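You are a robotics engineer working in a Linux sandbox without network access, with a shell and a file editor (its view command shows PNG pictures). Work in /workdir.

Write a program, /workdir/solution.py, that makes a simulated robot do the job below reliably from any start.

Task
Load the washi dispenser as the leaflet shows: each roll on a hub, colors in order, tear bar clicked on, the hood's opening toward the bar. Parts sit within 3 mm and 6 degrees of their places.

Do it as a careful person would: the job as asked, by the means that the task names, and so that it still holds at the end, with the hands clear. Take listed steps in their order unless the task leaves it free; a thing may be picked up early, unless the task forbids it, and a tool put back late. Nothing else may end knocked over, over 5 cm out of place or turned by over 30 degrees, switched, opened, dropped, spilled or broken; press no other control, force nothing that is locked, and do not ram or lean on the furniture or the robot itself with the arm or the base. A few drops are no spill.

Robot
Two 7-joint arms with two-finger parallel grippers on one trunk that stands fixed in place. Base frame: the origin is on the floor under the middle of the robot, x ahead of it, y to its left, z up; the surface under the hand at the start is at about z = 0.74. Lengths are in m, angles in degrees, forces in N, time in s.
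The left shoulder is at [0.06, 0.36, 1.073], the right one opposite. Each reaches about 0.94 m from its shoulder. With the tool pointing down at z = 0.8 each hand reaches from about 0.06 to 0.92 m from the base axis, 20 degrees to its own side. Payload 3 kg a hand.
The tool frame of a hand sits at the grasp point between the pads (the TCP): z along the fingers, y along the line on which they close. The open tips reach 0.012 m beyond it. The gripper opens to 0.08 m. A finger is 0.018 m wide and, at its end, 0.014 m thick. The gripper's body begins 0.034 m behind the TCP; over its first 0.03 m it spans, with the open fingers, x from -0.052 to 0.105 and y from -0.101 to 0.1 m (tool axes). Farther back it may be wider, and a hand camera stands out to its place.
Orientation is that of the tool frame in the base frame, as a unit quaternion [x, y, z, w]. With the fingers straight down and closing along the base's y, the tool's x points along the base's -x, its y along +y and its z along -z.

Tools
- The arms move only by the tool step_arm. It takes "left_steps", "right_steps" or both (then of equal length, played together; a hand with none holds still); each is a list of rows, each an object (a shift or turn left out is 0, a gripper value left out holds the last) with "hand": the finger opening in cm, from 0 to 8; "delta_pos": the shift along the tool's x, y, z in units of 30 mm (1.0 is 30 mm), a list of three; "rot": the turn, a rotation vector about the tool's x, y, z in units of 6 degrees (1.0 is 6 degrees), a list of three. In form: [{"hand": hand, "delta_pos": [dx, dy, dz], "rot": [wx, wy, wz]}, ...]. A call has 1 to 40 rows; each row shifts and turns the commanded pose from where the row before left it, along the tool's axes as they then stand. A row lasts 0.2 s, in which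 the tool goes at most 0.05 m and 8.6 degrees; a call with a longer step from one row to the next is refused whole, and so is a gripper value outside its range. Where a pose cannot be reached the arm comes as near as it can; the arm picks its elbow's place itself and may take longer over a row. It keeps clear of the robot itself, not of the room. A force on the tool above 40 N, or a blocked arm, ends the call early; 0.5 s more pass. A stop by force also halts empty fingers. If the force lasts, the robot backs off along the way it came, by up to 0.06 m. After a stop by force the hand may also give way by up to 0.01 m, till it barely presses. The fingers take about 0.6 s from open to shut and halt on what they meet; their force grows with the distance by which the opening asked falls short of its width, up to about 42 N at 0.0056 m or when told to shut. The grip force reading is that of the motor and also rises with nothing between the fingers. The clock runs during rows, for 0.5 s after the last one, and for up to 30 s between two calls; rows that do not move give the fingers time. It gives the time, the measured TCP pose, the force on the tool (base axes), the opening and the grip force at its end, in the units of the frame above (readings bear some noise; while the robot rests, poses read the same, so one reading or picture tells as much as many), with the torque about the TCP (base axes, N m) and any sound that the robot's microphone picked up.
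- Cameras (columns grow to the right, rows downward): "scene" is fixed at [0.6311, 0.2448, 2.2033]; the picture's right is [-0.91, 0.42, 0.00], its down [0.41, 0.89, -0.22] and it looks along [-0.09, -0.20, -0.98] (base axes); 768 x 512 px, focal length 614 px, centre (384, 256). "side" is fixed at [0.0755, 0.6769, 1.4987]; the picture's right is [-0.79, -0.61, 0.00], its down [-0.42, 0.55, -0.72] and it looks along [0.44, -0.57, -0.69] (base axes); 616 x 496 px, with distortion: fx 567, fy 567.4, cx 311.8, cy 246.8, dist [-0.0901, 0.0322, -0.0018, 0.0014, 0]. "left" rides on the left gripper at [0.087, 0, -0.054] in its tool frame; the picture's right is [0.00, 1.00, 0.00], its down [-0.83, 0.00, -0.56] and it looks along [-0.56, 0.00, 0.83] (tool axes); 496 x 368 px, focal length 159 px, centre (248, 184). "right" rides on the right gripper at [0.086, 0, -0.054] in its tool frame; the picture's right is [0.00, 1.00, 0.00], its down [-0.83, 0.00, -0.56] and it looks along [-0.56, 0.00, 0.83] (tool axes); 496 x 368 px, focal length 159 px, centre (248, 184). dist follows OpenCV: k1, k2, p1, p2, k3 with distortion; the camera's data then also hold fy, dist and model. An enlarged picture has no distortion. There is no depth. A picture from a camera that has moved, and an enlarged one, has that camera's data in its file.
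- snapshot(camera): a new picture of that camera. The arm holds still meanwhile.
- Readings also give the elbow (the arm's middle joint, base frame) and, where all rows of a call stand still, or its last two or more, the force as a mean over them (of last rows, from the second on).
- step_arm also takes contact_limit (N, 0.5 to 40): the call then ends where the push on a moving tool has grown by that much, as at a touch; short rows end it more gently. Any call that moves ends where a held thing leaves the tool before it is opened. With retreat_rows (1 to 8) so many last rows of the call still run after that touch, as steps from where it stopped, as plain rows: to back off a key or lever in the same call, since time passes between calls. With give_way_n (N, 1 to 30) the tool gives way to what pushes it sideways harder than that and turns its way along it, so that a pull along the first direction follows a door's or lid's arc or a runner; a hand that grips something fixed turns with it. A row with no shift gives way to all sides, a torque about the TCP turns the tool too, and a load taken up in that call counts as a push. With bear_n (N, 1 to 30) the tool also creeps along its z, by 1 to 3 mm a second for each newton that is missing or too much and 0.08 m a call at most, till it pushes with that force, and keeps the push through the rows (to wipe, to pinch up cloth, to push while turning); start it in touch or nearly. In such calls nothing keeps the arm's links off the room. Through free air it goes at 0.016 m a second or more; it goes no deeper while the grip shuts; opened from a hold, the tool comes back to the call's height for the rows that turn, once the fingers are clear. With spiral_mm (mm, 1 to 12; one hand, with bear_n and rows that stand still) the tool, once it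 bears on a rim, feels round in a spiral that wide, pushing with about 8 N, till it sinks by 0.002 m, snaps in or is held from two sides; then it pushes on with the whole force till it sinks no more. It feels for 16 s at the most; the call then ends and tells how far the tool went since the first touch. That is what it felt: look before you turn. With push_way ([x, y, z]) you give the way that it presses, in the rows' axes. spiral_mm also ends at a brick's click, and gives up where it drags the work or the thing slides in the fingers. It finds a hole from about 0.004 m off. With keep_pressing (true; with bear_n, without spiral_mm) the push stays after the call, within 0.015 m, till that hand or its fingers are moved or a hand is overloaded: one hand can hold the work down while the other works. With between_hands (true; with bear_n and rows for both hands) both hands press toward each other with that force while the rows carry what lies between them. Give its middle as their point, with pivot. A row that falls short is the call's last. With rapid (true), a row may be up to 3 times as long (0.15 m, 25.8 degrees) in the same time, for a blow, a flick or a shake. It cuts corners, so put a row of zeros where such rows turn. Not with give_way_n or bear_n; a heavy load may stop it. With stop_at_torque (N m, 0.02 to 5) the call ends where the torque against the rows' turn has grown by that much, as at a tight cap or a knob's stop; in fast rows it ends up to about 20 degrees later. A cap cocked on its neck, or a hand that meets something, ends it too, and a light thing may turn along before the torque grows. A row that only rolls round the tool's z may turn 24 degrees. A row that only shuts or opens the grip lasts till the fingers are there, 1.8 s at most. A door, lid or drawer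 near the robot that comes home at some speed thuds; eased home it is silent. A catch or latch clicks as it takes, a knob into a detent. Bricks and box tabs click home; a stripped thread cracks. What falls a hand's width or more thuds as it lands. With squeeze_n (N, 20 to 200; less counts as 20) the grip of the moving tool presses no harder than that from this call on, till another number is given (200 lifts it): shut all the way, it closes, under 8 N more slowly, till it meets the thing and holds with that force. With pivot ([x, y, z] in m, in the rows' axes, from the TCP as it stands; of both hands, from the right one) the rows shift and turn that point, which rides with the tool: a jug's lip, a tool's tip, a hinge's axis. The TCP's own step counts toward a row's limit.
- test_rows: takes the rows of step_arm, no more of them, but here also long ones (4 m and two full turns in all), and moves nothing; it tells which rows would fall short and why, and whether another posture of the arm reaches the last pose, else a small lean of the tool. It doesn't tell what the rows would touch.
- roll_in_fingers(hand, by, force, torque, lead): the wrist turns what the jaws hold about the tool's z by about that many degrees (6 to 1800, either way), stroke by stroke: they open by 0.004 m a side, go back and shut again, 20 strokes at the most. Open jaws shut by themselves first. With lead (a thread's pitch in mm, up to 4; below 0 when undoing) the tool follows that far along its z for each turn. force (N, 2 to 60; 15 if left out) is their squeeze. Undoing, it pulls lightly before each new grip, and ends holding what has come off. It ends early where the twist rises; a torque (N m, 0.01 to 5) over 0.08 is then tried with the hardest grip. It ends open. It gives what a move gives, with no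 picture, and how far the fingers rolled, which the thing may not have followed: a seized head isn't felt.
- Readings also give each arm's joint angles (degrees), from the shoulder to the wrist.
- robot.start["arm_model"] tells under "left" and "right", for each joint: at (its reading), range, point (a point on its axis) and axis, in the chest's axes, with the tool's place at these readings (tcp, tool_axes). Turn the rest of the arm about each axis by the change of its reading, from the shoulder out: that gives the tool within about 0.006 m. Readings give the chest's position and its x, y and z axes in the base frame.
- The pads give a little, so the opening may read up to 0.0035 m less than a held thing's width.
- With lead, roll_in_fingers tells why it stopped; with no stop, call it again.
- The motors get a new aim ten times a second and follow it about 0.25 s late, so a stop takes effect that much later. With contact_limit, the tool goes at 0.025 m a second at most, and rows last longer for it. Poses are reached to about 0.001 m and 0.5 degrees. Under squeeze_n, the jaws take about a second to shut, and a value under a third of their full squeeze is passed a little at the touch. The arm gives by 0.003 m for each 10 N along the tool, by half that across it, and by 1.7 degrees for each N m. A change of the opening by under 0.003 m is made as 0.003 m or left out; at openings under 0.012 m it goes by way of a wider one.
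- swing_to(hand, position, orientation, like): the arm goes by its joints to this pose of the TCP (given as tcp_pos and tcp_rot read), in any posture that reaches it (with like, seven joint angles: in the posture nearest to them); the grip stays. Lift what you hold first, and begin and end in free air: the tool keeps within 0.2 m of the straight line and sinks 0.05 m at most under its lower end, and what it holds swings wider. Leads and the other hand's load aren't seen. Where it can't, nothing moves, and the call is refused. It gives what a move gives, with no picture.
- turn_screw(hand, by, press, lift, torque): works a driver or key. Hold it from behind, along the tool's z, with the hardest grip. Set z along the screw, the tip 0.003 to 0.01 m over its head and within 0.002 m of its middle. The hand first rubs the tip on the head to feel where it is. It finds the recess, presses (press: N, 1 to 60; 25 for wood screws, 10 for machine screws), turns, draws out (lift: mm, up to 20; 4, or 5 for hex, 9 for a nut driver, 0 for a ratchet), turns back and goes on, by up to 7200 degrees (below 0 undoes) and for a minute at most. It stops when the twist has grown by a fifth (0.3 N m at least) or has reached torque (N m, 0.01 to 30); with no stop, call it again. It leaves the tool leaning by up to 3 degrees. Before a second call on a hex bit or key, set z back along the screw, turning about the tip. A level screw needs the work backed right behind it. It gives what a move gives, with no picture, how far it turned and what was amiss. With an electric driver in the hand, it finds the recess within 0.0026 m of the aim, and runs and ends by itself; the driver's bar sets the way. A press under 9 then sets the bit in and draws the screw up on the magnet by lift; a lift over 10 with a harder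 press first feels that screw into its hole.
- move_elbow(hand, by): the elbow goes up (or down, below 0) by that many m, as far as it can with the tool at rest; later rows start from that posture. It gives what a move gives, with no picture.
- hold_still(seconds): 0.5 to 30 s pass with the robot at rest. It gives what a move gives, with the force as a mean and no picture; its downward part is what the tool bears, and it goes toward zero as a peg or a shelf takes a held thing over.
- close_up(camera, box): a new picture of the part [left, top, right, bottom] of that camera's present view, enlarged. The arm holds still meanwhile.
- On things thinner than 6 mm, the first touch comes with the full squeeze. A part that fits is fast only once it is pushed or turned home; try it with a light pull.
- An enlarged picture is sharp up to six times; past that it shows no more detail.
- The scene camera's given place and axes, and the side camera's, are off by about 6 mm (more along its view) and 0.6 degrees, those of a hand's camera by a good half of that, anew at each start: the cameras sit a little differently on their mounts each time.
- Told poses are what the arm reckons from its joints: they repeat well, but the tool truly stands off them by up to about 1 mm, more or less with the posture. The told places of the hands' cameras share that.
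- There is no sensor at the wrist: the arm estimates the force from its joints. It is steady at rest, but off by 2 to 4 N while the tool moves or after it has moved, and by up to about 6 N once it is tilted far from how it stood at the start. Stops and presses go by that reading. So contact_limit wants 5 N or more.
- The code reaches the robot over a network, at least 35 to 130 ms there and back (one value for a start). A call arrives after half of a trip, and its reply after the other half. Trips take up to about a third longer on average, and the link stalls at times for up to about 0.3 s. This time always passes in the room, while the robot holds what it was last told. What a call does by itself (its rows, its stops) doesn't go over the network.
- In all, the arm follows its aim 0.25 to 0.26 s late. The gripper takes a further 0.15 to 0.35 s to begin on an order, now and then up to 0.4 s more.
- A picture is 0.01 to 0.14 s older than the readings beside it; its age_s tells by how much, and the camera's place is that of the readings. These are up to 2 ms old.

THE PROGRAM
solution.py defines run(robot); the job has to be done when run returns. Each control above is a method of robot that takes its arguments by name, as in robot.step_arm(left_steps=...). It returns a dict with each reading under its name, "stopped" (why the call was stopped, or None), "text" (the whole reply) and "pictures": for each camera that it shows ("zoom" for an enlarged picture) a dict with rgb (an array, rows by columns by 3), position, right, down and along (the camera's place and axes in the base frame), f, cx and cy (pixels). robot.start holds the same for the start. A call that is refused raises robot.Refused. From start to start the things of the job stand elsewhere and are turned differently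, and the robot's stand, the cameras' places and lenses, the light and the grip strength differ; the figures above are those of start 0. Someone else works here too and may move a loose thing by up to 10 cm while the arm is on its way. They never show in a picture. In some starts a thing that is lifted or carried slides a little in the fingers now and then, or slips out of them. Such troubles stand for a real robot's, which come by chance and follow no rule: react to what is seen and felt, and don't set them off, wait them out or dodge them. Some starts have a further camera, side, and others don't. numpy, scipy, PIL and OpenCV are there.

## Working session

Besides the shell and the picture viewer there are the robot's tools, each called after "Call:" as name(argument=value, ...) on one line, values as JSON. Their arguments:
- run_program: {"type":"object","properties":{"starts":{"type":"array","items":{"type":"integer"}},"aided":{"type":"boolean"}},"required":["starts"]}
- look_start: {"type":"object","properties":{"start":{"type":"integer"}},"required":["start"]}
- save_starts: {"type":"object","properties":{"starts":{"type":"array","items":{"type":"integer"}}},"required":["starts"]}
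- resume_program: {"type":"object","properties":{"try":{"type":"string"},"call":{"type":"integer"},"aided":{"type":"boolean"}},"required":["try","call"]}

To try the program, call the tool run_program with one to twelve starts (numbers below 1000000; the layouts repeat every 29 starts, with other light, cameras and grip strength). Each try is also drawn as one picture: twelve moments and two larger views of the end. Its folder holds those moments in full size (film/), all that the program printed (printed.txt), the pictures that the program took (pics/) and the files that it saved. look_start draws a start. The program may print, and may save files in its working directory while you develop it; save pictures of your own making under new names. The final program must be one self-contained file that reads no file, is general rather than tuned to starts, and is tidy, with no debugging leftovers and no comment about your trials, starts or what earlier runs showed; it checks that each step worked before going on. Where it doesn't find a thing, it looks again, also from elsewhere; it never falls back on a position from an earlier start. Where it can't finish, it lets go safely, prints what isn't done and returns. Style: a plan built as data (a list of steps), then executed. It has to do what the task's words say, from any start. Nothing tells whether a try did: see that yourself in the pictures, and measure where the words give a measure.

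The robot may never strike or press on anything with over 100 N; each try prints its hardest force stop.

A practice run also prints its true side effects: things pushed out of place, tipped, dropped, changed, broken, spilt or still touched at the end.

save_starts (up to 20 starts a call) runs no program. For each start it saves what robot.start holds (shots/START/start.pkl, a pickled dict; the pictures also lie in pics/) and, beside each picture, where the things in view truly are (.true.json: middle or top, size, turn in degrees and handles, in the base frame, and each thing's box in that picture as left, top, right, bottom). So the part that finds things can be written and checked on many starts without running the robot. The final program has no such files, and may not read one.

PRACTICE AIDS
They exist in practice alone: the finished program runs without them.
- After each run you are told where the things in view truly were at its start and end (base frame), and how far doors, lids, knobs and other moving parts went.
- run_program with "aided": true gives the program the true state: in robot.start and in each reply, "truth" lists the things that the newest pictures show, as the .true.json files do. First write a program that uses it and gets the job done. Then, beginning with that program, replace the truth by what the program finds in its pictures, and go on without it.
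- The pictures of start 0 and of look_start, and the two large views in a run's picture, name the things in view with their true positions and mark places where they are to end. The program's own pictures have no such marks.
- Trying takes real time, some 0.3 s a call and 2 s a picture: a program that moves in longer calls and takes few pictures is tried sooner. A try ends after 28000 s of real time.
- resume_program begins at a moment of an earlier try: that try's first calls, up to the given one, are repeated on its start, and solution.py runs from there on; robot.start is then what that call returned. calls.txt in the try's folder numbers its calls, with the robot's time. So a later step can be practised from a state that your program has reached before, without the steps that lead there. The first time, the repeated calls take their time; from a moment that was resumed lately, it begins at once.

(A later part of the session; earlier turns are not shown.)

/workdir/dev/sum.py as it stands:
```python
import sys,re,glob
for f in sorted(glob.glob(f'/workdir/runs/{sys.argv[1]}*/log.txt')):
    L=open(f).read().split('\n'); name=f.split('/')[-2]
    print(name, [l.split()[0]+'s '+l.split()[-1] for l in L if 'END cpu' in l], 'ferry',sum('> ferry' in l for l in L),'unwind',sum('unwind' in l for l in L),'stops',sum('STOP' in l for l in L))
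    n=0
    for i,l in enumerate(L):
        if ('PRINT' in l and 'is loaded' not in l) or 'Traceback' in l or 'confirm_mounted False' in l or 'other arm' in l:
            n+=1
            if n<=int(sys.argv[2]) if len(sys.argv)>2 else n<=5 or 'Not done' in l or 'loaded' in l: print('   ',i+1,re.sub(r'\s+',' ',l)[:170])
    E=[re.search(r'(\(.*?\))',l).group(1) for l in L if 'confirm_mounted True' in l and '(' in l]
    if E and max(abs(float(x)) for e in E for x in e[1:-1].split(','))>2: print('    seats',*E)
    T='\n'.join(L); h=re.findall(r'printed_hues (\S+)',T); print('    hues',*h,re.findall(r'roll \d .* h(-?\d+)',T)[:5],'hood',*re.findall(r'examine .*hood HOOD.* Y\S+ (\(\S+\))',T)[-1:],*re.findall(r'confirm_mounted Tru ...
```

Call:
run_program(starts=[108,112,113,114,115,116,117,118,119,120,121,122], aided=true)

```text
start 108: the program ran to its end; ended at 757 s after 597 calls; force stops 0; side effects: none; picture: runs/031_start108/film.png
truly, at the start (base frame, m): dispenser base middle [0.414, 0.053, 0.773], turned 170.0 degrees; tape hub middle [0.405, -0.043, 0.763], turned -76.0 degrees; wide washi roll middle [0.619, 0.049, 0.757], turned -148.0 degrees; tape hub middle [0.531, -0.216, 0.763], turned -46.0 degrees; wide washi roll middle [0.343, 0.367, 0.755], turned 103.0 degrees; tape hub middle [0.417, -0.36, 0.754], turned 72.0 degrees; wide washi roll middle [0.414, 0.316, 0.757], turned 79.0 degrees; tape hub middle [0.624, -0.12, 0.763], turned -91.0 degrees; wide washi roll middle [0.472, 0.401, 0.757], turned 28.0 degrees; tape hub middle [0.481, -0.287, 0.763], turned -106.0 degrees; wide washi roll middle [0.407, 0.239, 0.757], turned -143.0 degrees; dispenser hood middle [0.661, 0.312, 0.784], turned -87.0 degrees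; tear bar middle [0.635, -0.249, 0.755], turned 64.0 degrees; dispenser board middle [0.5, 0.05, 0.749], turned -90.0 degrees; dispenser leaflet middle [0.8, 0.05, 0.873], turned -90.0 degrees
truly, at the end (base frame, m): dispenser base middle [0.414, 0.053, 0.773], turned 170.0 degrees; tape hub middle [0.412, 0.045, 0.789], turned -100.0 degrees; wide washi roll middle [0.476, 0.034, 0.788], turned -100.0 degrees; tape hub middle [0.476, 0.033, 0.789], turned -100.0 degrees; wide washi roll middle [0.445, 0.039, 0.788], turned -100.0 degrees; tape hub middle [0.348, 0.057, 0.789], turned -100.0 degrees; wide washi roll middle [0.412, 0.045, 0.788], turned 80.0 degrees; tape hub middle [0.445, 0.039, 0.789], turned 80.0 degrees; wide washi roll middle [0.38, 0.05, 0.788], turned -100.0 degrees; tape hub middle [0.38, 0.05, 0.789], turned 80.0 degrees; wide washi roll middle [0.348, 0.057, 0.788], turned 80.0 degrees; dispenser hood middle [0.413, 0.044, 0.797], turned 169.0 degrees; tear bar middle [0.421, 0.089, 0.781], turned 170.0 degrees; caddy middle [0.535, -0.68, 0.757], turned -90.0 degrees; burnisher middle [0.385, -0.64, 0.752], turned -86.0 degrees
The dispenser is loaded.

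start 112: the program ran to its end; ended at 820 s after 605 calls; force stops 0; side effects: none; picture: runs/031_start112/film.png
truly, at the start (base frame, m): dispenser base middle [0.681, -0.16, 0.773], turned -90.0 degrees; tape hub middle [0.811, -0.213, 0.763], turned -172.0 degrees; wide washi roll middle [0.573, 0.081, 0.757], turned 110.0 degrees; tape hub middle [0.715, -0.47, 0.763], turned -94.0 degrees; wide washi roll middle [0.853, -0.1, 0.757], turned -114.0 degrees; tape hub middle [0.612, -0.442, 0.763], turned 78.0 degrees; wide washi roll middle [0.544, -0.106, 0.753], turned -82.0 degrees; tape hub middle [0.749, -0.311, 0.763], turned -3.0 degrees; wide washi roll middle [0.575, 0.218, 0.757], turned -43.0 degrees; tape hub middle [0.727, -0.413, 0.763], turned 78.0 degrees; wide washi roll middle [0.554, -0.224, 0.754], turned -66.0 degrees; dispenser hood middle [0.782, 0.064, 0.785], turned 153.0 degrees; tear bar middle [0.824, -0.417, 0.762], turned -111.0 degrees; dispenser board middle [0.712, -0.153, 0.749], turned -88.0 degrees; burnisher middle [0.585, -0.79, 0.752], turned -86.0 degrees
truly, at the end (base frame, m): dispenser base middle [0.681, -0.16, 0.773], turned -90.0 degrees; tape hub middle [0.69, -0.225, 0.789], turned 0.0 degrees; wide washi roll middle [0.688, -0.095, 0.788], turned -180.0 degrees; tape hub middle [0.688, -0.095, 0.789], turned 0.0 degrees; wide washi roll middle [0.688, -0.125, 0.788], turned 0.0 degrees; tape hub middle [0.69, -0.193, 0.789], turned -180.0 degrees; wide washi roll middle [0.689, -0.159, 0.788], turned 1.0 degrees; tape hub middle [0.688, -0.126, 0.789], turned 1.0 degrees; wide washi roll middle [0.69, -0.193, 0.788], turned -180.0 degrees; tape hub middle [0.689, -0.16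, 0.789], turned -180.0 degrees; wide washi roll middle [0.69, -0.225, 0.788], turned 0.0 degrees; dispenser hood middle [0.689, -0.16, 0.797], turned -90.0 degrees; tear bar middle [0.644, -0.16, 0.781], turned -90.0 degrees; burnisher middle [0.585, -0.79, 0.752], turned -86.0 degrees; caddy middle [0.735, -0.83, 0.757], turned -90.0 degrees
The dispenser is loaded.

start 113: the program ran to its end; ended at 806 s after 655 calls; force stops 0; side effects: none; picture: runs/031_start113/film.png
truly, at the start (base frame, m): dispenser base middle [0.651, 0.083, 0.773], turned 15.0 degrees; tape hub middle [0.788, 0.008, 0.763], turned -1.0 degrees; wide washi roll middle [0.716, 0.321, 0.757], turned -125.0 degrees; tape hub middle [0.833, -0.23, 0.763], turned -86.0 degrees; wide washi roll middle [0.82, 0.227, 0.757], turned -96.0 degrees; tape hub middle [0.655, -0.2, 0.763], turned -92.0 degrees; wide washi roll middle [0.582, 0.436, 0.754], turned -17.0 degrees; tape hub middle [0.753, -0.067, 0.763], turned -71.0 degrees; wide washi roll middle [0.538, 0.209, 0.753], turned -147.0 degrees; tape hub middle [0.717, -0.221, 0.763], turned 116.0 degrees; wide washi roll middle [0.556, 0.309, 0.757], turned 88.0 degrees; dispenser hood middle [0.839, 0.372, 0.781], turned -91.0 degrees; tear bar middle [0.722, -0.313, 0.755], turned -26.0 degrees; dispenser board middle [0.707, 0.049, 0.749], turned -89.0 degrees
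truly, at the end (base frame, m): dispenser base middle [0.651, 0.083, 0.773], turned 15.0 degrees; tape hub middle [0.712, 0.107, 0.789], turned -75.0 degrees; wide washi roll middle [0.587, 0.074, 0.788], turned 105.0 degrees; tape hub middle [0.649, 0.091, 0.789], turned 105.0 degrees; wide washi roll middle [0.618, 0.082, 0.788], turned 105.0 degrees; tape hub middle [0.587, 0.073, 0.789], turned 105.0 degrees; wide washi roll middle [0.649, 0.091, 0.788], turned 105.0 degrees; tape hub middle [0.618, 0.082, 0.789], turned 105.0 degrees; wide washi roll middle [0.681, 0.099, 0.788], turned -75.0 degrees; tape hub middle [0.681, 0.099, 0.789], turned 105.0 degrees; wide washi roll middle [0.712, 0.107, 0.788], turned 105.0 degrees; dispenser hood middle [0.649, 0.09, 0.797], turned 15.0 degrees; tear bar middle [0.661, 0.047, 0.781], turned -165.0 degrees; burnisher middle [0.585, -0.64, 0.752], turned -86.0 degrees; caddy middle [0.735, -0.68, 0.757], turned -90.0 degrees
The dispenser is loaded.

start 114: the program ran to its end; ended at 878 s after 686 calls; force stops 0; side effects: none; picture: runs/031_start114/film.png
truly, at the start (base frame, m): dispenser base middle [0.612, 0.05, 0.773], turned -90.0 degrees; tape hub middle [0.778, -0.142, 0.755], turned -92.0 degrees; wide washi roll middle [0.49, 0.406, 0.757], turned -86.0 degrees; tape hub middle [0.562, -0.291, 0.763], turned 12.0 degrees; wide washi roll middle [0.516, 0.321, 0.757], turned -150.0 degrees; tape hub middle [0.483, -0.361, 0.755], turned 13.0 degrees; wide washi roll middle [0.641, 0.211, 0.757], turned 141.0 degrees; tape hub middle [0.481, -0.033, 0.763], turned 31.0 degrees; wide washi roll middle [0.469, 0.085, 0.757], turned 9.0 degrees; tape hub middle [0.462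, -0.188, 0.763], turned -31.0 degrees; wide washi roll middle [0.714, 0.124, 0.757], turned 32.0 degrees; dispenser hood middle [0.755, 0.365, 0.783], turned -163.0 degrees; tear bar middle [0.648, -0.22, 0.762], turned -62.0 degrees; dispenser board middle [0.6, 0.05, 0.749], turned -90.0 degrees; dispenser leaflet middle [0.917, -0.025, 0.873], turned -95.0 degrees; burnisher middle [0.485, -0.64, 0.752], turned -86.0 degrees
truly, at the end (base frame, m): dispenser base middle [0.614, 0.05, 0.773], turned -91.0 degrees; tape hub middle [0.62, -0.014, 0.789], turned 179.0 degrees; wide washi roll middle [0.622, 0.114, 0.788], turned 180.0 degrees; tape hub middle [0.622, 0.082, 0.789], turned -1.0 degrees; wide washi roll middle [0.622, 0.083, 0.788], turned -1.0 degrees; tape hub middle [0.621, 0.018, 0.789], turned 179.0 degrees; wide washi roll middle [0.622, 0.05, 0.788], turned -1.0 degrees; tape hub middle [0.623, 0.115, 0.789], turned 0.0 degrees; wide washi roll middle [0.621, 0.017, 0.788], turned -1.0 degrees; tape hub middle [0.622, 0.051, 0.789], turned -1.0 degrees; wide washi roll middle [0.62, -0.015, 0.788], turned 179.0 degrees; dispenser hood middle [0.622, 0.051, 0.797], turned -91.0 degrees; tear bar middle [0.577, 0.051, 0.781], turned -91.0 degrees; burnisher middle [0.485, -0.64, 0.752], turned -86.0 degrees; caddy middle [0.635, -0.68, 0.757], turned -90.0 degrees
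put a hub into roll 5: the right arm did not get where it was sent (stopped in row 8 (right hand): the held thing left the tool; t
The dispenser is loaded.

start 115: the program ran to its end; ended at 853 s after 631 calls; force stops 0; side effects: none; picture: runs/031_start115/film.png
truly, at the start (base frame, m): dispenser base middle [0.652, -0.073, 0.773], turned -89.0 degrees; tape hub middle [0.739, 0.026, 0.763], turned 104.0 degrees; wide washi roll middle [0.778, -0.073, 0.757], turned -22.0 degrees; tape hub middle [0.539, -0.421, 0.763], turned 90.0 degrees; wide washi roll middle [0.484, -0.091, 0.755], turned 12.0 degrees; tape hub middle [0.669, -0.404, 0.763], turned 87.0 degrees; wide washi roll middle [0.57, 0.168, 0.757], turned 58.0 degrees; tape hub middle [0.632, -0.244, 0.763], turned 96.0 degrees; wide washi roll middle [0.522, 0.269, 0.757], turned -57.0 degrees; tape hub middle [0.507, -0.361, 0.763], turned 48.0 degrees; wide washi roll middle [0.569, -0.145, 0.757], turned -173.0 degrees; dispenser hood middle [0.78, 0.287, 0.781], turned 138.0 degrees; tear bar middle [0.757, -0.374, 0.755], turned -78.0 degrees; dispenser board middle [0.64, -0.073, 0.749], turned -89.0 degrees; dispenser leaflet middle [0.954, -0.125, 0.873], turned -95.0 degrees
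truly, at the end (base frame, m): dispenser base middle [0.652, -0.073, 0.773], turned -89.0 degrees; tape hub middle [0.66, -0.04, 0.789], turned -179.0 degrees; wide washi roll middle [0.66, -0.009, 0.788], turned 1.0 degrees; tape hub middle [0.661, -0.074, 0.789], turned 1.0 degrees; wide washi roll middle [0.66, -0.041, 0.788], turned -179.0 degrees; tape hub middle [0.66, -0.009, 0.789], turned -179.0 degrees; wide washi roll middle [0.661, -0.074, 0.788], turned 1.0 degrees; tape hub middle [0.661, -0.138, 0.789], turned 1.0 degrees; wide washi roll middle [0.66, -0.106, 0.788], turned -179.0 degrees; tape hub middle [0.66, -0.105, 0.789], turned 1.0 degrees; wide washi roll middle [0.661, -0.138, 0.788], turned -179.0 degrees; dispenser hood middle [0.66, -0.072, 0.797], turned -89.0 degrees; tear bar middle [0.615, -0.074, 0.781], turned 91.0 degrees; burnisher middle [0.535, -0.79, 0.752], turned -86.0 degrees; caddy middle [0.685, -0.83, 0.757], turned -90.0 degrees
The dispenser is loaded.

start 116: the program ran to its end; ended at 765 s after 630 calls; force stops 0; side effects: none; picture: runs/031_start116/film.png
truly, at the start (base frame, m): dispenser base middle [0.509, 0.015, 0.773], turned 153.0 degrees; tape hub middle [0.518, 0.221, 0.763], turned 37.0 degrees; wide washi roll middle [0.453, 0.153, 0.757], turned 3.0 degrees; tape hub middle [0.429, -0.326, 0.763], turned -22.0 degrees; wide washi roll middle [0.443, 0.322, 0.757], turned -46.0 degrees; tape hub middle [0.655, -0.189, 0.763], turned 115.0 degrees; wide washi roll middle [0.664, 0.243, 0.757], turned 114.0 degrees; tape hub middle [0.55, -0.106, 0.763], turned -123.0 degrees; wide washi roll middle [0.421, 0.399, 0.757], turned 2.0 degrees; tape hub middle [0.487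, -0.342, 0.754], turned 74.0 degrees; wide washi roll middle [0.487, 0.433, 0.756], turned 12.0 degrees; dispenser hood middle [0.704, 0.358, 0.783], turned 16.0 degrees; tear bar middle [0.609, -0.287, 0.755], turned 174.0 degrees; dispenser leaflet middle [0.864, 0.051, 0.873], turned -87.0 degrees; dispenser board middle [0.553, 0.049, 0.749], turned -89.0 degrees; burnisher middle [0.435, -0.64, 0.752], turned -86.0 degrees
truly, at the end (base frame, m): dispenser base middle [0.51, 0.016, 0.773], turned 153.0 degrees; tape hub middle [0.563, -0.021, 0.789], turned -117.0 degrees; wide washi roll middle [0.563, -0.021, 0.788], turned -117.0 degrees; tape hub middle [0.477, 0.023, 0.789], turned 63.0 degrees; wide washi roll middle [0.534, -0.006, 0.788], turned -117.0 degrees; tape hub middle [0.534, -0.006, 0.789], turned -117.0 degrees; wide washi roll middle [0.506, 0.008, 0.788], turned -117.0 degrees; tape hub middle [0.506, 0.008, 0.789], turned 63.0 degrees; wide washi roll middle [0.477, 0.023, 0.788], turned -117.0 degrees; tape hub middle [0.448, 0.039, 0.789], turned 62.0 degrees; wide washi roll middle [0.447, 0.039, 0.788], turned -118.0 degrees; dispenser hood middle [0.506, 0.009, 0.797], turned 153.0 degrees; tear bar middle [0.527, 0.048, 0.781], turned 153.0 degrees; caddy middle [0.585, -0.68, 0.757], turned -90.0 degrees; burnisher middle [0.435, -0.64, 0.752], turned -86.0 degrees
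The dispenser is loaded.

start 117: the program ran to its end; ended at 894 s after 671 calls; force stops 0; side effects: none; picture: runs/031_start117/film.png
truly, at the start (base frame, m): dispenser base middle [0.484, 0.036, 0.773], turned 175.0 degrees; tape hub middle [0.634, 0.075, 0.763], turned -38.0 degrees; wide washi roll middle [0.507, 0.232, 0.757], turned -70.0 degrees; tape hub middle [0.533, -0.265, 0.763], turned -102.0 degrees; wide washi roll middle [0.372, 0.358, 0.757], turned -94.0 degrees; tape hub middle [0.37, -0.345, 0.754], turned -54.0 degrees; wide washi roll middle [0.666, 0.178, 0.753], turned 81.0 degrees; tape hub middle [0.633, -0.005, 0.763], turned 54.0 degrees; wide washi roll middle [0.488, 0.408, 0.757], turned -68.0 degrees; tape hub middle [0.4, -0.295, 0.763], turned 79.0 degrees; wide washi roll middle [0.342, 0.217, 0.755], turned -48.0 degrees; dispenser hood middle [0.59, 0.295, 0.785], turned -90.0 degrees; tear bar middle [0.605, -0.218, 0.76], turned -85.0 degrees; dispenser board middle [0.5, 0.05, 0.749], turned -90.0 degrees; dispenser leaflet middle [0.809, 0.037, 0.873], turned -88.0 degrees; burnisher middle [0.385, -0.64, 0.752], turned -86.0 degrees
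truly, at the end (base frame, m): dispenser base middle [0.484, 0.035, 0.773], turned 175.0 degrees; tape hub middle [0.548, 0.022, 0.789], turned 85.0 degrees; wide washi roll middle [0.548, 0.022, 0.788], turned 85.0 degrees; tape hub middle [0.483, 0.027, 0.789], turned 85.0 degrees; wide washi roll middle [0.515, 0.025, 0.788], turned -95.0 degrees; tape hub middle [0.418, 0.033, 0.789], turned 85.0 degrees; wide washi roll middle [0.482, 0.027, 0.788], turned 85.0 degrees; tape hub middle [0.515, 0.025, 0.789], turned -95.0 degrees; wide washi roll middle [0.451, 0.031, 0.788], turned -95.0 degrees; tape hub middle [0.451, 0.03, 0.789], turned 85.0 degrees; wide washi roll middle [0.418, 0.033, 0.788], turned 85.0 degrees; dispenser hood middle [0.484, 0.028, 0.797], turned 174.0 degrees; tear bar middle [0.488, 0.072, 0.781], turned -5.0 degrees; caddy middle [0.535, -0.68, 0.757], turned -90.0 degrees; burnisher middle [0.385, -0.64, 0.752], turned -86.0 degrees
put the hood on: the left arm did not get where it was sent (stopped in row 9 (left hand): the held thing left the tool; the comma
The dispenser is loaded.

start 118: the program ran to its end; ended at 802 s after 622 calls; force stops 0; side effects: none; picture: runs/031_start118/film.png
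truly, at the start (base frame, m): dispenser base middle [0.57, 0.029, 0.773], turned 138.0 degrees; tape hub middle [0.439, -0.354, 0.755], turned 13.0 degrees; wide washi roll middle [0.728, -0.012, 0.757], turned -57.0 degrees; tape hub middle [0.625, -0.208, 0.763], turned -121.0 degrees; wide washi roll middle [0.757, 0.156, 0.755], turned 38.0 degrees; tape hub middle [0.555, -0.266, 0.763], turned 116.0 degrees; wide washi roll middle [0.435, 0.3, 0.753], turned 112.0 degrees; tape hub middle [0.534, -0.134, 0.763], turned 20.0 degrees; wide washi roll middle [0.513, 0.438, 0.755], turned -121.0 degrees; tape hub middle [0.721, -0.177, 0.763], turned 172.0 degrees; wide washi roll middle [0.543, 0.246, 0.757], turned 159.0 degrees; dispenser hood middle [0.66, 0.293, 0.785], turned 81.0 degrees; tear bar middle [0.68, -0.195, 0.763], turned -90.0 degrees; dispenser board middle [0.6, 0.05, 0.749], turned -90.0 degrees; dispenser leaflet middle [0.912, 0.101, 0.873], turned -87.0 degrees
truly, at the end (base frame, m): dispenser base middle [0.571, 0.029, 0.773], turned 138.0 degrees; tape hub middle [0.517, 0.067, 0.789], turned -131.0 degrees; wide washi roll middle [0.613, -0.019, 0.788], turned 48.0 degrees; tape hub middle [0.589, 0.001, 0.789], turned -132.0 degrees; wide washi roll middle [0.589, 0.002, 0.788], turned 48.0 degrees; tape hub middle [0.566, 0.023, 0.789], turned -132.0 degrees; wide washi roll middle [0.565, 0.023, 0.788], turned 48.0 degrees; tape hub middle [0.541, 0.045, 0.789], turned 48.0 degrees; wide washi roll middle [0.54, 0.045, 0.788], turned 48.0 degrees; tape hub middle [0.614, -0.019, 0.789], turned -132.0 degrees; wide washi roll middle [0.517, 0.067, 0.788], turned 49.0 degrees; dispenser hood middle [0.567, 0.023, 0.797],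 turned 138.0 degrees; tear bar middle [0.595, 0.057, 0.781], turned -42.0 degrees; burnisher middle [0.485, -0.64, 0.752], turned -86.0 degrees; caddy middle [0.635, -0.68, 0.757], turned -90.0 degrees
The dispenser is loaded.

start 119: the program ran to its end; ended at 1189 s after 842 calls; force stops 0; side effects: none; picture: runs/031_start119/film.png
truly, at the start (base frame, m): dispenser base middle [0.475, -0.162, 0.773], turned -174.0 degrees; tape hub middle [0.617, -0.258, 0.763], turned -174.0 degrees; wide washi roll middle [0.54, 0.112, 0.757], turned -133.0 degrees; tape hub middle [0.533, -0.449, 0.763], turned -141.0 degrees; wide washi roll middle [0.345, 0.082, 0.756], turned -37.0 degrees; tape hub middle [0.439, -0.507, 0.755], turned -131.0 degrees; wide washi roll middle [0.367, -0.027, 0.757], turned -176.0 degrees; tape hub middle [0.317, -0.306, 0.754], turned -88.0 degrees; wide washi roll middle [0.385, 0.232, 0.757], turned 89.0 degrees; tape hub middle [0.442, -0.372, 0.763], turned -151.0 degrees; wide washi roll middle [0.655, 0.104, 0.756], turned -48.0 degrees; dispenser hood middle [0.522, 0.267, 0.785], turned 163.0 degrees; tear bar middle [0.381, -0.492, 0.756], turned -100.0 degrees; dispenser board middle [0.5, -0.1, 0.749], turned -90.0 degrees; burnisher middle [0.385, -0.79, 0.752], turned -86.0 degrees; dispenser leaflet middle [0.812, -0.114, 0.873], turned -92.0 degrees
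truly, at the end (base frame, m): dispenser base middle [0.476, -0.162, 0.773], turned -174.0 degrees; tape hub middle [0.54, -0.163, 0.789], turned -84.0 degrees; wide washi roll middle [0.54, -0.163, 0.788], turned -84.0 degrees; tape hub middle [0.508, -0.167, 0.789], turned 96.0 degrees; wide washi roll middle [0.507, -0.167, 0.788], turned 96.0 degrees; tape hub middle [0.444, -0.173, 0.789], turned -84.0 degrees; wide washi roll middle [0.476, -0.17, 0.788], turned -85.0 degrees; tape hub middle [0.411, -0.176, 0.789], turned 95.0 degrees; wide washi roll middle [0.444, -0.173, 0.788], turned -84.0 degrees; tape hub middle [0.476, -0.171, 0.789], turned -84.0 degrees; wide washi roll middle [0.411, -0.175, 0.788], turned 95.0 degrees; dispenser hood middle [0.476, -0.17, 0.797], turned -174.0 degrees; tear bar middle [0.472, -0.125, 0.781], turned 6.0 degrees; caddy middle [0.535, -0.83, 0.757], turned -90.0 degrees; burnisher middle [0.385, -0.79, 0.752], turned -86.0 degrees
click the tear bar on: the right arm did not get where it was sent (stopped in row 10 (right hand): the held thing left the tool; 
click the tear bar on: the tear bar is not where it was
click the tear bar on: the tear bar is not where it was
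click the tear bar on: the tear bar is not where it was
The dispenser is loaded.

start 120: the program ran to its end; ended at 794 s after 627 calls; force stops 0; side effects: none; picture: runs/031_start120/film.png
truly, at the start (base frame, m): dispenser base middle [0.568, -0.021, 0.773], turned -90.0 degrees; tape hub middle [0.654, -0.138, 0.763], turned 179.0 degrees; wide washi roll middle [0.471, -0.094, 0.757], turned -37.0 degrees; tape hub middle [0.515, -0.381, 0.763], turned 6.0 degrees; wide washi roll middle [0.393, 0.294, 0.754], turned 172.0 degrees; tape hub middle [0.455, -0.311, 0.763], turned -23.0 degrees; wide washi roll middle [0.566, 0.297, 0.757], turned -59.0 degrees; tape hub middle [0.555, -0.189, 0.763], turned 94.0 degrees; wide washi roll middle [0.472, 0.349, 0.757], turned 82.0 degrees; tape hub middle [0.581, -0.386, 0.763], turned 16.0 degrees; wide washi roll middle [0.666, 0.0, 0.757], turned -144.0 degrees; dispenser hood middle [0.678, 0.312, 0.784], turned -79.0 degrees; tear bar middle [0.579, -0.32, 0.762], turned -14.0 degrees; dispenser leaflet middle [0.867, -0.073, 0.873], turned -83.0 degrees; dispenser board middle [0.556, -0.021, 0.749], turned -90.0 degrees; burnisher middle [0.435, -0.69, 0.752], turned -86.0 degrees
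truly, at the end (base frame, m): dispenser base middle [0.57, -0.02, 0.773], turned -91.0 degrees; tape hub middle [0.578, 0.012, 0.789], turned 179.0 degrees; wide washi roll middle [0.58, 0.044, 0.788], turned -1.0 degrees; tape hub middle [0.578, -0.052, 0.789], turned 179.0 degrees; wide washi roll middle [0.578, 0.011, 0.788], turned -1.0 degrees; tape hub middle [0.578, -0.085, 0.789], turned -1.0 degrees; wide washi roll middle [0.579, -0.021, 0.788], turned 0.0 degrees; tape hub middle [0.58, 0.044, 0.789], turned 179.0 degrees; wide washi roll middle [0.578, -0.053, 0.788], turned 179.0 degrees; tape hub middle [0.579, -0.02, 0.789], turned 180.0 degrees; wide washi roll middle [0.578, -0.085, 0.788], turned 179.0 degrees; dispenser hood middle [0.579, -0.021, 0.797], turned -91.0 degrees; tear bar middle [0.533, -0.02, 0.781], turned -91.0 degrees; caddy middle [0.585, -0.73, 0.757], turned -90.0 degrees; burnisher middle [0.435, -0.69, 0.752], turned -86.0 degrees
The dispenser is loaded.

start 121: the program ran to its end; ended at 1047 s after 801 calls; force stops 0; side effects: none; picture: runs/031_start121/film.png
truly, at the start (base frame, m): dispenser base middle [0.606, 0.162, 0.773], turned 102.0 degrees; tape hub middle [0.478, 0.105, 0.763], turned -47.0 degrees; wide washi roll middle [0.441, 0.348, 0.755], turned 10.0 degrees; tape hub middle [0.731, -0.127, 0.763], turned 95.0 degrees; wide washi roll middle [0.763, 0.2, 0.754], turned 2.0 degrees; tape hub middle [0.481, -0.296, 0.754], turned 103.0 degrees; wide washi roll middle [0.484, 0.18, 0.757], turned -18.0 degrees; tape hub middle [0.487, -0.114, 0.763], turned -12.0 degrees; wide washi roll middle [0.562, 0.354, 0.757], turned -171.0 degrees; tape hub middle [0.581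, -0.257, 0.763], turned -132.0 degrees; wide washi roll middle [0.571, 0.443, 0.757], turned 103.0 degrees; dispenser hood middle [0.716, 0.386, 0.785], turned 59.0 degrees; tear bar middle [0.68, -0.145, 0.763], turned -90.0 degrees; dispenser board middle [0.6, 0.1, 0.749], turned -90.0 degrees; dispenser leaflet middle [0.916, 0.115, 0.873], turned -89.0 degrees
truly, at the end (base frame, m): dispenser base middle [0.604, 0.162, 0.773], turned 103.0 degrees; tape hub middle [0.611, 0.097, 0.789], turned 13.0 degrees; wide washi roll middle [0.611, 0.097, 0.788], turned -167.0 degrees; tape hub middle [0.603, 0.129, 0.789], turned 13.0 degrees; wide washi roll middle [0.603, 0.129, 0.788], turned -167.0 degrees; tape hub middle [0.582, 0.224, 0.789], turned -167.0 degrees; wide washi roll middle [0.596, 0.161, 0.788], turned -167.0 degrees; tape hub middle [0.59, 0.191, 0.789], turned -167.0 degrees; wide washi roll middle [0.59, 0.191, 0.788], turned -167.0 degrees; tape hub middle [0.596, 0.16, 0.789], turned -167.0 degrees; wide washi roll middle [0.582, 0.224, 0.788], turned 13.0 degrees; dispenser hood middle [0.597, 0.16, 0.797], turned 102.0 degrees; tear bar middle [0.641, 0.17, 0.781], turned -77.0 degrees; burnisher middle [0.485, -0.59, 0.752], turned -86.0 degrees; caddy middle [0.635, -0.63, 0.757], turned -90.0 degrees
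put a hub into roll 4: the left arm did not get where it was sent (stopped in row 12 (left hand): the held thing left the tool; th
put a hub into roll 4: the left arm did not get where it was sent (stopped in row 3 (left hand): the held thing left the tool; the
put a hub into roll 5: the hub is not where it was
put a hub into roll 5: the hub does not go into its place
The dispenser is loaded.

start 122: the program ran to its end; ended at 1134 s after 888 calls; force stops 0; side effects: none; picture: runs/031_start122/film.png
truly, at the start (base frame, m): dispenser base middle [0.615, 0.025, 0.773], turned -79.0 degrees; tape hub middle [0.674, -0.193, 0.763], turned -172.0 degrees; wide washi roll middle [0.456, -0.11, 0.757], turned 20.0 degrees; tape hub middle [0.52, -0.393, 0.763], turned 13.0 degrees; wide washi roll middle [0.456, 0.196, 0.757], turned -46.0 degrees; tape hub middle [0.482, -0.291, 0.763], turned -29.0 degrees; wide washi roll middle [0.465, 0.014, 0.757], turned -51.0 degrees; tape hub middle [0.598, -0.183, 0.763], turned -27.0 degrees; wide washi roll middle [0.579, 0.349, 0.757], turned -24.0 degrees; tape hub middle [0.462, -0.238, 0.763], turned 165.0 degrees; wide washi roll middle [0.499, 0.332, 0.757], turned -131.0 degrees; dispenser hood middle [0.668, 0.232, 0.785], turned -89.0 degrees; tear bar middle [0.643, -0.322, 0.762], turned -122.0 degrees; dispenser board middle [0.581, -0.014, 0.749], turned -89.0 degrees; burnisher middle [0.485, -0.69, 0.752], turned -86.0 degrees
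truly, at the end (base frame, m): dispenser base middle [0.615, 0.025, 0.773], turned -79.0 degrees; tape hub middle [0.61, 0.089, 0.789], turned 11.0 degrees; wide washi roll middle [0.61, 0.089, 0.788], turned -169.0 degrees; tape hub middle [0.624, 0.026, 0.789], turned -169.0 degrees; wide washi roll middle [0.617, 0.057, 0.788], turned 11.0 degrees; tape hub middle [0.617, 0.058, 0.789], turned 11.0 degrees; wide washi roll middle [0.624, 0.025, 0.788], turned -169.0 degrees; tape hub middle [0.636, -0.038, 0.789], turned -169.0 degrees; wide washi roll middle [0.629, -0.006, 0.788], turned -169.0 degrees; tape hub middle [0.63, -0.006, 0.789], turned 11.0 degrees; wide washi roll middle [0.636, -0.038, 0.788], turned 11.0 degrees; dispenser hood middle [0.623, 0.027, 0.797], turned -79.0 degrees; tear bar middle [0.579, 0.018, 0.781], turned -79.0 degrees; burnisher middle [0.485, -0.69, 0.752], turned -86.0 degrees; caddy middle [0.635, -0.73, 0.757], turned -90.0 degrees
hang roll 1 in its bay: the roll 1 does not go into its place
put a hub into roll 5: the hub is not in sight
put a hub into roll 5: the hub is not where it was
The dispenser is loaded.
```

```bash
cd /workdir; ls runs/031_start122; python dev/sum.py 031 9
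```

```text
bench.pkl
calls.txt
film
film.png
log.txt
pics
printed.txt
solution.py
views.pkl
031_start108 ['757s 95'] ferry 4 unwind 8 stops 3
    hues (6,29,56,118,-97) (6,28,56,120,-99) ['3', '27', '48', '120', '-76'] hood (0.69,0.05,-0.05,-0.06) dY-1
031_start112 ['820s 92'] ferry 3 unwind 14 stops 1
    seats (1.1,-0.2,-0.5) (-2.5,-0.2,-0.5) (-1.0,0.8,-0.5) (0.5,0.8,-0.5) (-0.1,0.8,-0.5) (-0.0,-0.2,0.0)
    hues (7,30,55,119,-90) (7,30,57,121,-91) ['3', '29', '47', '118', '-83'] hood (0.03,0.43,-0.29,-0.02) dY0
031_start113 ['806s 109'] ferry 5 unwind 10 stops 1
    hues (7,30,54,112,-75) (7,31,55,114,-84) ['5', '30', '49', '116', '-72'] hood (0.74,0.04,-0.06,-0.05) dY0
031_start114 ['878s 122'] ferry 5 unwind 14 stops 2
    274  632 c507 v113 PRINT put a hub into roll 5: the right arm did not get where it was sent (stopped in row 8 (right hand): the held thing left the tool; the commanded pose i
    hues (5,29,57,122,-100) (5,28,57,124,-102) ['3', '25', '46', '115', '-73'] hood (0.18,0.03,-0.03,-0.09) dY0
031_start115 ['853s 100'] ferry 3 unwind 36 stops 3
    hues (5,29,56,122,-85) (5,30,55,120,-82) ['3', '26', '49', '122', '-82'] hood (0.04,0.04,-0.61,-0.03) dY0
031_start116 ['765s 111'] ferry 3 unwind 5 stops 3
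    hues (6,29,56,116,-87) (6,30,56,116,-89) ['4', '25', '48', '116', '-75'] hood (0.10,0.06,-0.20,-0.01) dY0
031_start117 ['894s 112'] ferry 4 unwind 29 stops 3
    346  808 c613 v117 PRINT put the hood on: the left arm did not get where it was sent (stopped in row 9 (left hand): the held thing left the tool; the commanded pose is now th
    hues (6,30,56,116,-93) (6,29,55,117,-89) ['3', '24', '49', '121', '-84'] hood (1.40,0.07,-0.11,-0.32) dY-1
031_start118 ['802s 102'] ferry 3 unwind 16 stops 2
    hues (6,30,55,115,-83) (6,30,55,116,-85) ['3', '26', '47', '120', '-76'] hood (0.08,0.91,-0.70,-0.05) dY0
031_start119 ['1189s 176'] ferry 7 unwind 32 stops 7
    320  767 c576 v119 PRINT click the tear bar on: the right arm did not get where it was sent (stopped in row 10 (right hand): the held thing left the tool; the commanded pose 
    341  831 c621 v148 PRINT click the tear bar on: the tear bar is not where it was
    391  926 c672 v163 PRINT click the tear bar on: the tear bar is not where it was
    432  996 c714 v176 PRINT click the tear bar on: the tear bar is not where it was
    481  1103 c784 v192 PRINT put the hood on: the left arm did not get where it was sent (stopped in row 14 (left hand): the held thing left the tool; the commanded pose is now 
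    hues (6,29,55,122,-91) (6,30,56,120,-89) ['3', '29', '52', '123', '-88'] hood (-0.00,0.06,-0.01,-0.24) dY0
031_start120 ['794s 99'] ferry 3 unwind 27 stops 2
    hues (7,28,52,108,-61) (7,30,55,114,-84) ['4', '25', '45', '114', '-59'] hood (0.39,0.03,-0.01,-0.14) dY0
031_start121 ['1047s 144'] ferry 4 unwind 21 stops 9
    225  526 c396 v84 PRINT put a hub into roll 4: the left arm did not get where it was sent (stopped in row 12 (left hand): the held thing left the tool; the commanded pose is 
    251  571 c433 v103 PRINT put a hub into roll 4: the left arm did not get where it was sent (stopped in row 3 (left hand): the held thing left the tool; the commanded pose is 
    326  726 c552 v130 PRINT put a hub into roll 5: the hub is not where it was
    372  816 c626 v150 PRINT put a hub into roll 5: the hub does not go into its place
    380  820 c629 v150 PRINT empty the hands: the right arm did not get where it was sent (stopped in row 9 (right hand): the held thing left the tool; the commanded pose is now 
    390  830 c637 v151 PRINT empty the hands: the hub is not where it was
    hues (6,30,55,114,-82) (7,30,55,114,-75) ['3', '28', '49', '118', '-79'] hood (-0.00,0.61,-0.62,-0.02) dY-1
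031_start122 ['1134s 225'] ferry 4 unwind 19 stops 5
    102  267 c229 v100 PRINT hang roll 1 in its bay: the roll 1 does not go into its place
    317  799 c657 v218 PRINT put a hub into roll 5: the hub is not in sight
    361  874 c714 v233 PRINT put a hub into roll 5: the hub is not where it was
    hues (7,29,52,111,-86) (5,29,57,118,-95) ['4', '25', '51', '113', '-66'] hood (1.13,0.07,-0.09,-0.36) dY0
```

```bash
cd /workdir; f(){ sed -n "$2p" runs/$1/log.txt | grep -v -E "unwind|test_rows|^        |travel" | cut -c1-190; }; f 031_start119 312,480; echo ------; f 031_start122 70,104; echo -----; f 031_start122 300,365
```

```text
  755 c566 v119   inspect BAR:0.52 tear bar BAR (0.381,-0.492,0.755) t7 y-99.8 err(0.1,0.0,-0.6) T7 Y-100.0
  755 c566 v119   choose tear bar right cost 4.1 (0.381,-0.493,0.765) yaw80 lean7
  760 c569 v119   feel short 0.5
  764 c574 v119   vantage (0,20,40)
  767 c576 v119    STOP stopped in row 10 (right hand): the held thing left the tool; the commanded pose is now the measured one
  767 c576 v119    SOUND heard: thud
  767 c576 v119   ! click_bar the right arm did not get where it was sent (stopped in row 10 (right hand): the held thing left the tool; the commanded pose is now the measured one) BAR:0.52
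  767 c576 v119  PRINT click the tear bar on: the right arm did not get where it was sent (stopped in row 10 (right hand): the held thing left the tool; the commanded pose is now the measure
  767 c576 v119  > withdraw
  814 c613 v146  survey 
  814 c613 v146  > click_bar tear bar
  831 c621 v148    ! examine the tear bar is not where it was BAR:0.26
  831 c621 v148   ! click_bar the tear bar is not where it was BAR:0.26
  831 c621 v148  PRINT click the tear bar on: the tear bar is not where it was
  831 c621 v148  > withdraw
  848 c634 v155  survey 
  848 c634 v155  > click_bar tear bar
  866 c642 v157   examine BAR:0.53 tear bar BAR (0.422,-0.322,0.762) t34 y132.4 err(-0.4,0.7,-1.1) T33 Y-48.0 holes 0.84 [3s]
  866 c642 v157   choose none
  866 c642 v157   > ferry
  866 c642 v157    choose none
  866 c642 v157    choose none
  866 c642 v157    > drag_clear tear bar
  866 c642 v157     > poise_over tear bar
  880 c647 v158      inspect BAR:0.69 tear bar BAR (0.422,-0.323,0.762) t33 y132.7 err(-0.4,0.2,-0.9) T33 Y-48.0
  884 c649 v158      STOP stopped in row 7 (left hand): the force on the tool changed by as much as was asked; the commanded pose now lies on the row's line, as far along as th
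  884 c649 v158     feel short 3.4
  888 c652 v159     inspect BAR:0.32 tear bar BAR (0.448,-0.345,0.756) t33 y134.8 err(12.3,-8.9,-8.4) T33 Y-47.0
  888 c652 v159  > click_bar tear bar
  904 c660 v161   examine BAR:0.52 tear bar BAR (0.436,-0.336,0.763) t34 y133.2 err(0.2,0.0,-1.0) T33 Y-47.0 holes 0.79
  904 c660 v161   choose none
  904 c660 v161   > ferry
  904 c660 v161    choose none
  904 c660 v161    choose none
  904 c660 v161    > drag_clear tear bar
  904 c660 v161     > poise_over tear bar
  918 c665 v162      inspect BAR:0.70 tear bar BAR (0.436,-0.337,0.762) t34 y133.3 err(0.3,-0.6,-1.6) T33 Y-47.0
  923 c669 v162      STOP stopped in row 7 (left hand): the force on the tool changed by as much as was asked; the commanded pose now lies on the row's line, as far along as th
  923 c669 v162     feel short 3.1
  926 c672 v163      ! inspect the tear bar is not where it was BAR:0.17
  926 c672 v163     ! drag_clear the tear bar is not where it was BAR:0.17
  926 c672 v163    ! ferry the tear bar is not where it was BAR:0.17
  926 c672 v163   ! click_bar the tear bar is not where it was BAR:0.17
  926 c672 v163  PRINT click the tear bar on: the tear bar is not where it was
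  926 c672 v163  > withdraw
  936 c687 v172  survey 
  936 c687 v172  > click_bar tear bar
  971 c701 v174   examine BAR:0.53 tear bar BAR (0.442,-0.339,0.763) t31 y-45.5 err(-0.3,0.6,-0.8) T30 Y-46.0 holes 0.77 [3s]
  971 c701 v174   choose none
  971 c701 v174   > ferry
  971 c701 v174    choose none
  971 c701 v174    choose none
  971 c701 v174    > drag_clear tear bar
  971 c701 v174     > poise_over tear bar
  987 c707 v175      inspect BAR:0.65 tear bar BAR (0.442,-0.340,0.763) t31 y-45.4 err(-0.4,-0.3,-1.1) T30 Y-46.0
  992 c711 v175      STOP stopped in row 7 (right hand): the force on the tool changed by as much as was asked; the commanded pose now lies on the row's line, as far along as t
  992 c711 v175     feel short 2.5
  996 c714 v176      ! inspect the tear bar is not where it was BAR:0.18
  996 c714 v176     ! drag_clear the tear bar is not where it was BAR:0.18
  996 c714 v176    ! ferry the tear bar is not where it was BAR:0.18
  996 c714 v176   ! click_bar the tear bar is not where it was BAR:0.18
  996 c714 v176  PRINT click the tear bar on: the tear bar is not where it was
  996 c714 v176  > withdraw
 1006 c727 v183  survey 
 1006 c727 v183  > click_bar tear bar
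 1031 c736 v185   examine BAR:0.58 tear bar BAR (0.453,-0.351,0.762) t5 y132.9 err(0.4,0.5,-0.8) T7 Y-47.0 holes 0.89
 1031 c736 v185   choose tear bar left cost 3.9 (0.453,-0.351,0.772) yaw133 lean5
 1047 c741 v186   inspect BAR:0.44 tear bar BAR (0.453,-0.352,0.762) t5 y132.9 err(0.4,0.4,-0.7) T7 Y-47.0
 1047 c741 v186   choose tear bar left cost 3.9 (0.453,-0.351,0.772) yaw133 lean5
 1052 c745 v186   feel short 0.6
 1055 c747 v186   vantage (-20,20,0)
 1059 c750 v187   track BASE:0.46 base BASE (0.475,-0.162,0.773) t0 y-174.3 err(0.3,-0.2,0.4) T0 Y-174.0
 1061 c753 v188   measure_load BAR:0.50 w11.0 held(0.1,0.0,15.3) ax(-1,0,-57) tear bar BAR (0.472,-0.125,0.812) t1 y-174.5 err(-0.0,-0.0,0.2) T3 Y5.0
 1063 c756 v189   measure_load BAR:0.54 w11.0 held(0.1,0.0,15.5) ax(-0,1,-57) tear bar BAR (0.472,-0.125,0.793) t0 y-174.4 err(-0.4,-0.5,-0.3) T2 Y5.0
 1068 c760 v189   feel short 1.8
 1071 c761 v189    STOP stopped in row 16 (left hand): the force on the tool changed by as much as was asked; the commanded pose now lies on the row's line, as far along as t
 1071 c761 v189    SOUND heard: snap
 1071 c761 v189   feel short 20.2
 1075 c764 v189  > put_hood_on hood
 1084 c770 v191   examine HOOD:0.38 hood HOOD (0.522,0.267,0.784) t0 y163.2 err(0.4,-0.4,-0.5) T0 Y163.0 (0.28,0.02,-0.03,-0.18)
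 1084 c770 v191   choose hood left cost 0.5 (0.522,0.267,0.820) yaw-17 lean0
 1089 c773 v192   inspect HOOD:0.41 hood HOOD (0.522,0.267,0.785) t0 y163.3 err(0.1,-0.4,-0.4) T0 Y163.0
 1089 c773 v192   choose hood left cost 0.6 (0.522,0.267,0.820) yaw-17 lean0
 1095 c777 v192    STOP stopped in row 6 (left hand): the force on the tool changed by as much as was asked; the commanded pose now lies on the row's line, as far along as th
 1095 c777 v192   feel short 0.9
 1100 c782 v192   vantage (40,-80,0)
 1103 c784 v192    STOP stopped in row 14 (left hand): the held thing left the tool; the commanded pose is now the measured one
 1103 c784 v192   ! put_hood_on the left arm did not get where it was sent (stopped in row 14 (left hand): the held thing left the tool; the commanded pose is now the measured one) HOOD:0.41
------
  208 c172 v89    > hand_over right
  210 c175 v90     measure_load ROLL_ON_HUB:0.58 w44.5 held(-0.2,-0.1,13.7) ax(1,0,-57) roll 1 ROLL_ON_HUB (0.512,-0.075,0.874) t46 err(0.1,-0.3,-0.5) T46
  220 c180 v91     feel short 0.9
  225 c185 v91    vantage (0,0,0)
  236 c191 v92    track BASE:0.59 base BASE (0.614,0.026,0.773) t0 y-79.1 err(-0.5,0.7,0.4) T0 Y-79.0
  237 c194 v93    measure_load ROLL_ON_HUB:0.60 w44.2 held(-9.7,-0.4,3.3) ax(-57,0,-0) roll 1 ROLL_ON_HUB (0.610,0.092,0.844) t90 err(0.0,1.9,0.3) T90
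  239 c196 v94    measure_load ROLL_ON_HUB:0.61 w44.2 held(-10.0,-0.5,4.3) ax(-57,0,-0) roll 1 ROLL_ON_HUB (0.610,0.091,0.824) t90 err(0.2,2.0,0.7) T91
  244 c200 v94     STOP stopped in row 4 (left hand): the force on the tool changed by as much as was asked; the commanded pose now lies on the row's line, as far along as th
  244 c200 v94    feel short 5.8
  245 c201 v94    vantage (0,0,0)
  246 c204 v95    track BASE:0.55 base BASE (0.615,0.026,0.773) t0 y-79.1 err(-0.4,0.8,0.4) T0 Y-79.0
  247 c207 v96    measure_load ROLL_ON_HUB:0.69 w44.2 held(-10.1,-0.3,3.9) ax(-57,1,-4) roll 1 ROLL_ON_HUB (0.610,0.091,0.845) t87 err(0.4,1.2,-0.1) T87
  251 c211 v97    measure_load ROLL_ON_HUB:0.72 w44.2 held(-10.2,-0.3,4.0) ax(-57,1,-4) roll 1 ROLL_ON_HUB (0.611,0.091,0.824) t90 err(-0.3,1.3,0.3) T91
  254 c213 v97     STOP stopped in row 4 (left hand): the force on the tool changed by as much as was asked; the commanded pose now lies on the row's line, as far along as th
  254 c213 v97    feel short 5.7
  255 c214 v97    vantage (0,0,0)
  256 c217 v98    track BASE:0.55 base BASE (0.615,0.026,0.773) t0 y-79.1 err(-0.5,0.6,0.4) T0 Y-79.0
  257 c220 v99    measure_load ROLL_ON_HUB:0.61 w44.2 held(-10.5,-0.4,3.6) ax(-57,1,-5) roll 1 ROLL_ON_HUB (0.610,0.090,0.845) t89 err(0.3,1.5,0.7) T89
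  261 c224 v100   measure_load ROLL_ON_HUB:0.61 w44.2 held(-10.3,-0.7,3.8) ax(-57,1,-5) roll 1 ROLL_ON_HUB (0.610,0.092,0.823) t91 err(0.2,1.1,-0.2) T91
  266 c228 v100    STOP stopped in row 4 (left hand): the force on the tool changed by as much as was asked; the commanded pose now lies on the row's line, as far along as th
  266 c228 v100   feel short 6.3
  267 c229 v100   ! hang_roll the roll 1 does not go into its place ROLL_ON_HUB:0.61
  267 c229 v100  PRINT hang roll 1 in its bay: the roll 1 does not go into its place
  267 c229 v100  > withdraw
  268 c230 v100  > empty_hands
-----
  773 c635 v214    feel short 0.2
  777 c638 v214   vantage (0,0,0)
  788 c644 v215   track BASE:0.57 base BASE (0.615,0.026,0.773) t0 y-79.0 err(-0.1,1.2,0.4) T0 Y-79.0
  789 c647 v216   measure_load ROLL_ON_HUB:0.58 w44.3 held(-9.8,-0.2,4.4) ax(-57,0,0) roll 4 ROLL_ON_HUB (0.628,-0.004,0.844) t91 err(0.3,2.1,0.9) T91
  792 c651 v217   measure_load ROLL_ON_HUB:0.53 w44.3 held(-9.7,-0.4,4.3) ax(-57,0,0) roll 4 ROLL_ON_HUB (0.629,-0.004,0.824) t90 err(-0.1,1.5,0.4) T90
  795 c652 v217   feel short 0.8
  796 c653 v217   feel short 0.4
  797 c654 v217   feel short 0.7
  799 c657 v218    track BASE:0.65 base BASE (0.615,0.026,0.773) t0 y-79.0 err(-0.2,1.1,0.4) T0 Y-79.0
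  799 c657 v218   confirm_mounted True BASE:0.65 ROLL_ON_HUB:0.56 wide washi roll (0.6,-0.4,-0.5) T90
  799 c657 v218  > insert_hub roll 5
  799 c657 v218   ! insert_hub the hub is not in sight BASE:0.65 ROLL_ON_HUB:0.56
  799 c657 v218  PRINT put a hub into roll 5: the hub is not in sight
  799 c657 v218  > withdraw
  809 c672 v227  survey 
  809 c672 v227  > insert_hub roll 5
  809 c672 v227   > ferry
  809 c672 v227    choose roll 5 left cost 0.7 (0.499,0.334,0.765) yaw46 lean15
  827 c677 v228    inspect ROLL:0.81 roll 5 ROLL (0.499,0.332,0.757) t0 err(-0.3,-0.3,0.3) T0
  827 c677 v228    choose roll 5 left cost 0.7 (0.500,0.333,0.766) yaw46 lean15
  832 c681 v228    feel short 0.7
  835 c684 v228    > set_down left
  839 c687 v229     measure_load ROLL:0.71 w45.1 held(-1.4,0.4,9.6) ax(15,-0,-55) roll 5 ROLL (0.494,-0.014,0.811) t0 err(0.3,0.9,0.1) T1
  843 c690 v229     feel short 0.7
  846 c693 v230     inspect ROLL:0.83 roll 5 ROLL (0.494,-0.015,0.758) t1 err(0.4,0.5,0.5) T0
  846 c693 v230  > insert_hub roll 5
  846 c693 v230   choose none
  846 c693 v230   > ferry
  846 c693 v230    choose hub left cost 11.6 (0.568,-0.111,0.774) yaw-86 lean10
  846 c693 v230    choose hub left cost 11.5 (0.565,-0.112,0.777) yaw-30 lean10
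  850 c696 v231    inspect HUB:0.80 hub HUB (0.566,-0.108,0.764) t163 err(0.7,0.7,-0.1) T164
  850 c696 v231    choose hub left cost 11.6 (0.565,-0.110,0.777) yaw-29 lean9
  856 c700 v231    feel short 0.7
  861 c705 v231    > set_down left
  867 c708 v232     measure_load HUB:0.76 w27.8 held(0.6,-0.2,12.2) ax(20,-1,54) hub HUB (0.554,0.186,0.823) t110 err(0.6,0.7,1.1) T110
  872 c711 v232     feel short 1.9
  874 c714 v233      ! inspect the hub is not where it was HUB:0.10
  874 c714 v233     ! set_down the hub is not where it was HUB:0.10
  874 c714 v233    ! ferry the hub is not where it was HUB:0.10
  874 c714 v233   ! insert_hub the hub is not where it was HUB:0.10
  874 c714 v233  PRINT put a hub into roll 5: the hub is not where it was
  874 c714 v233  > withdraw
  885 c730 v243  survey 
```

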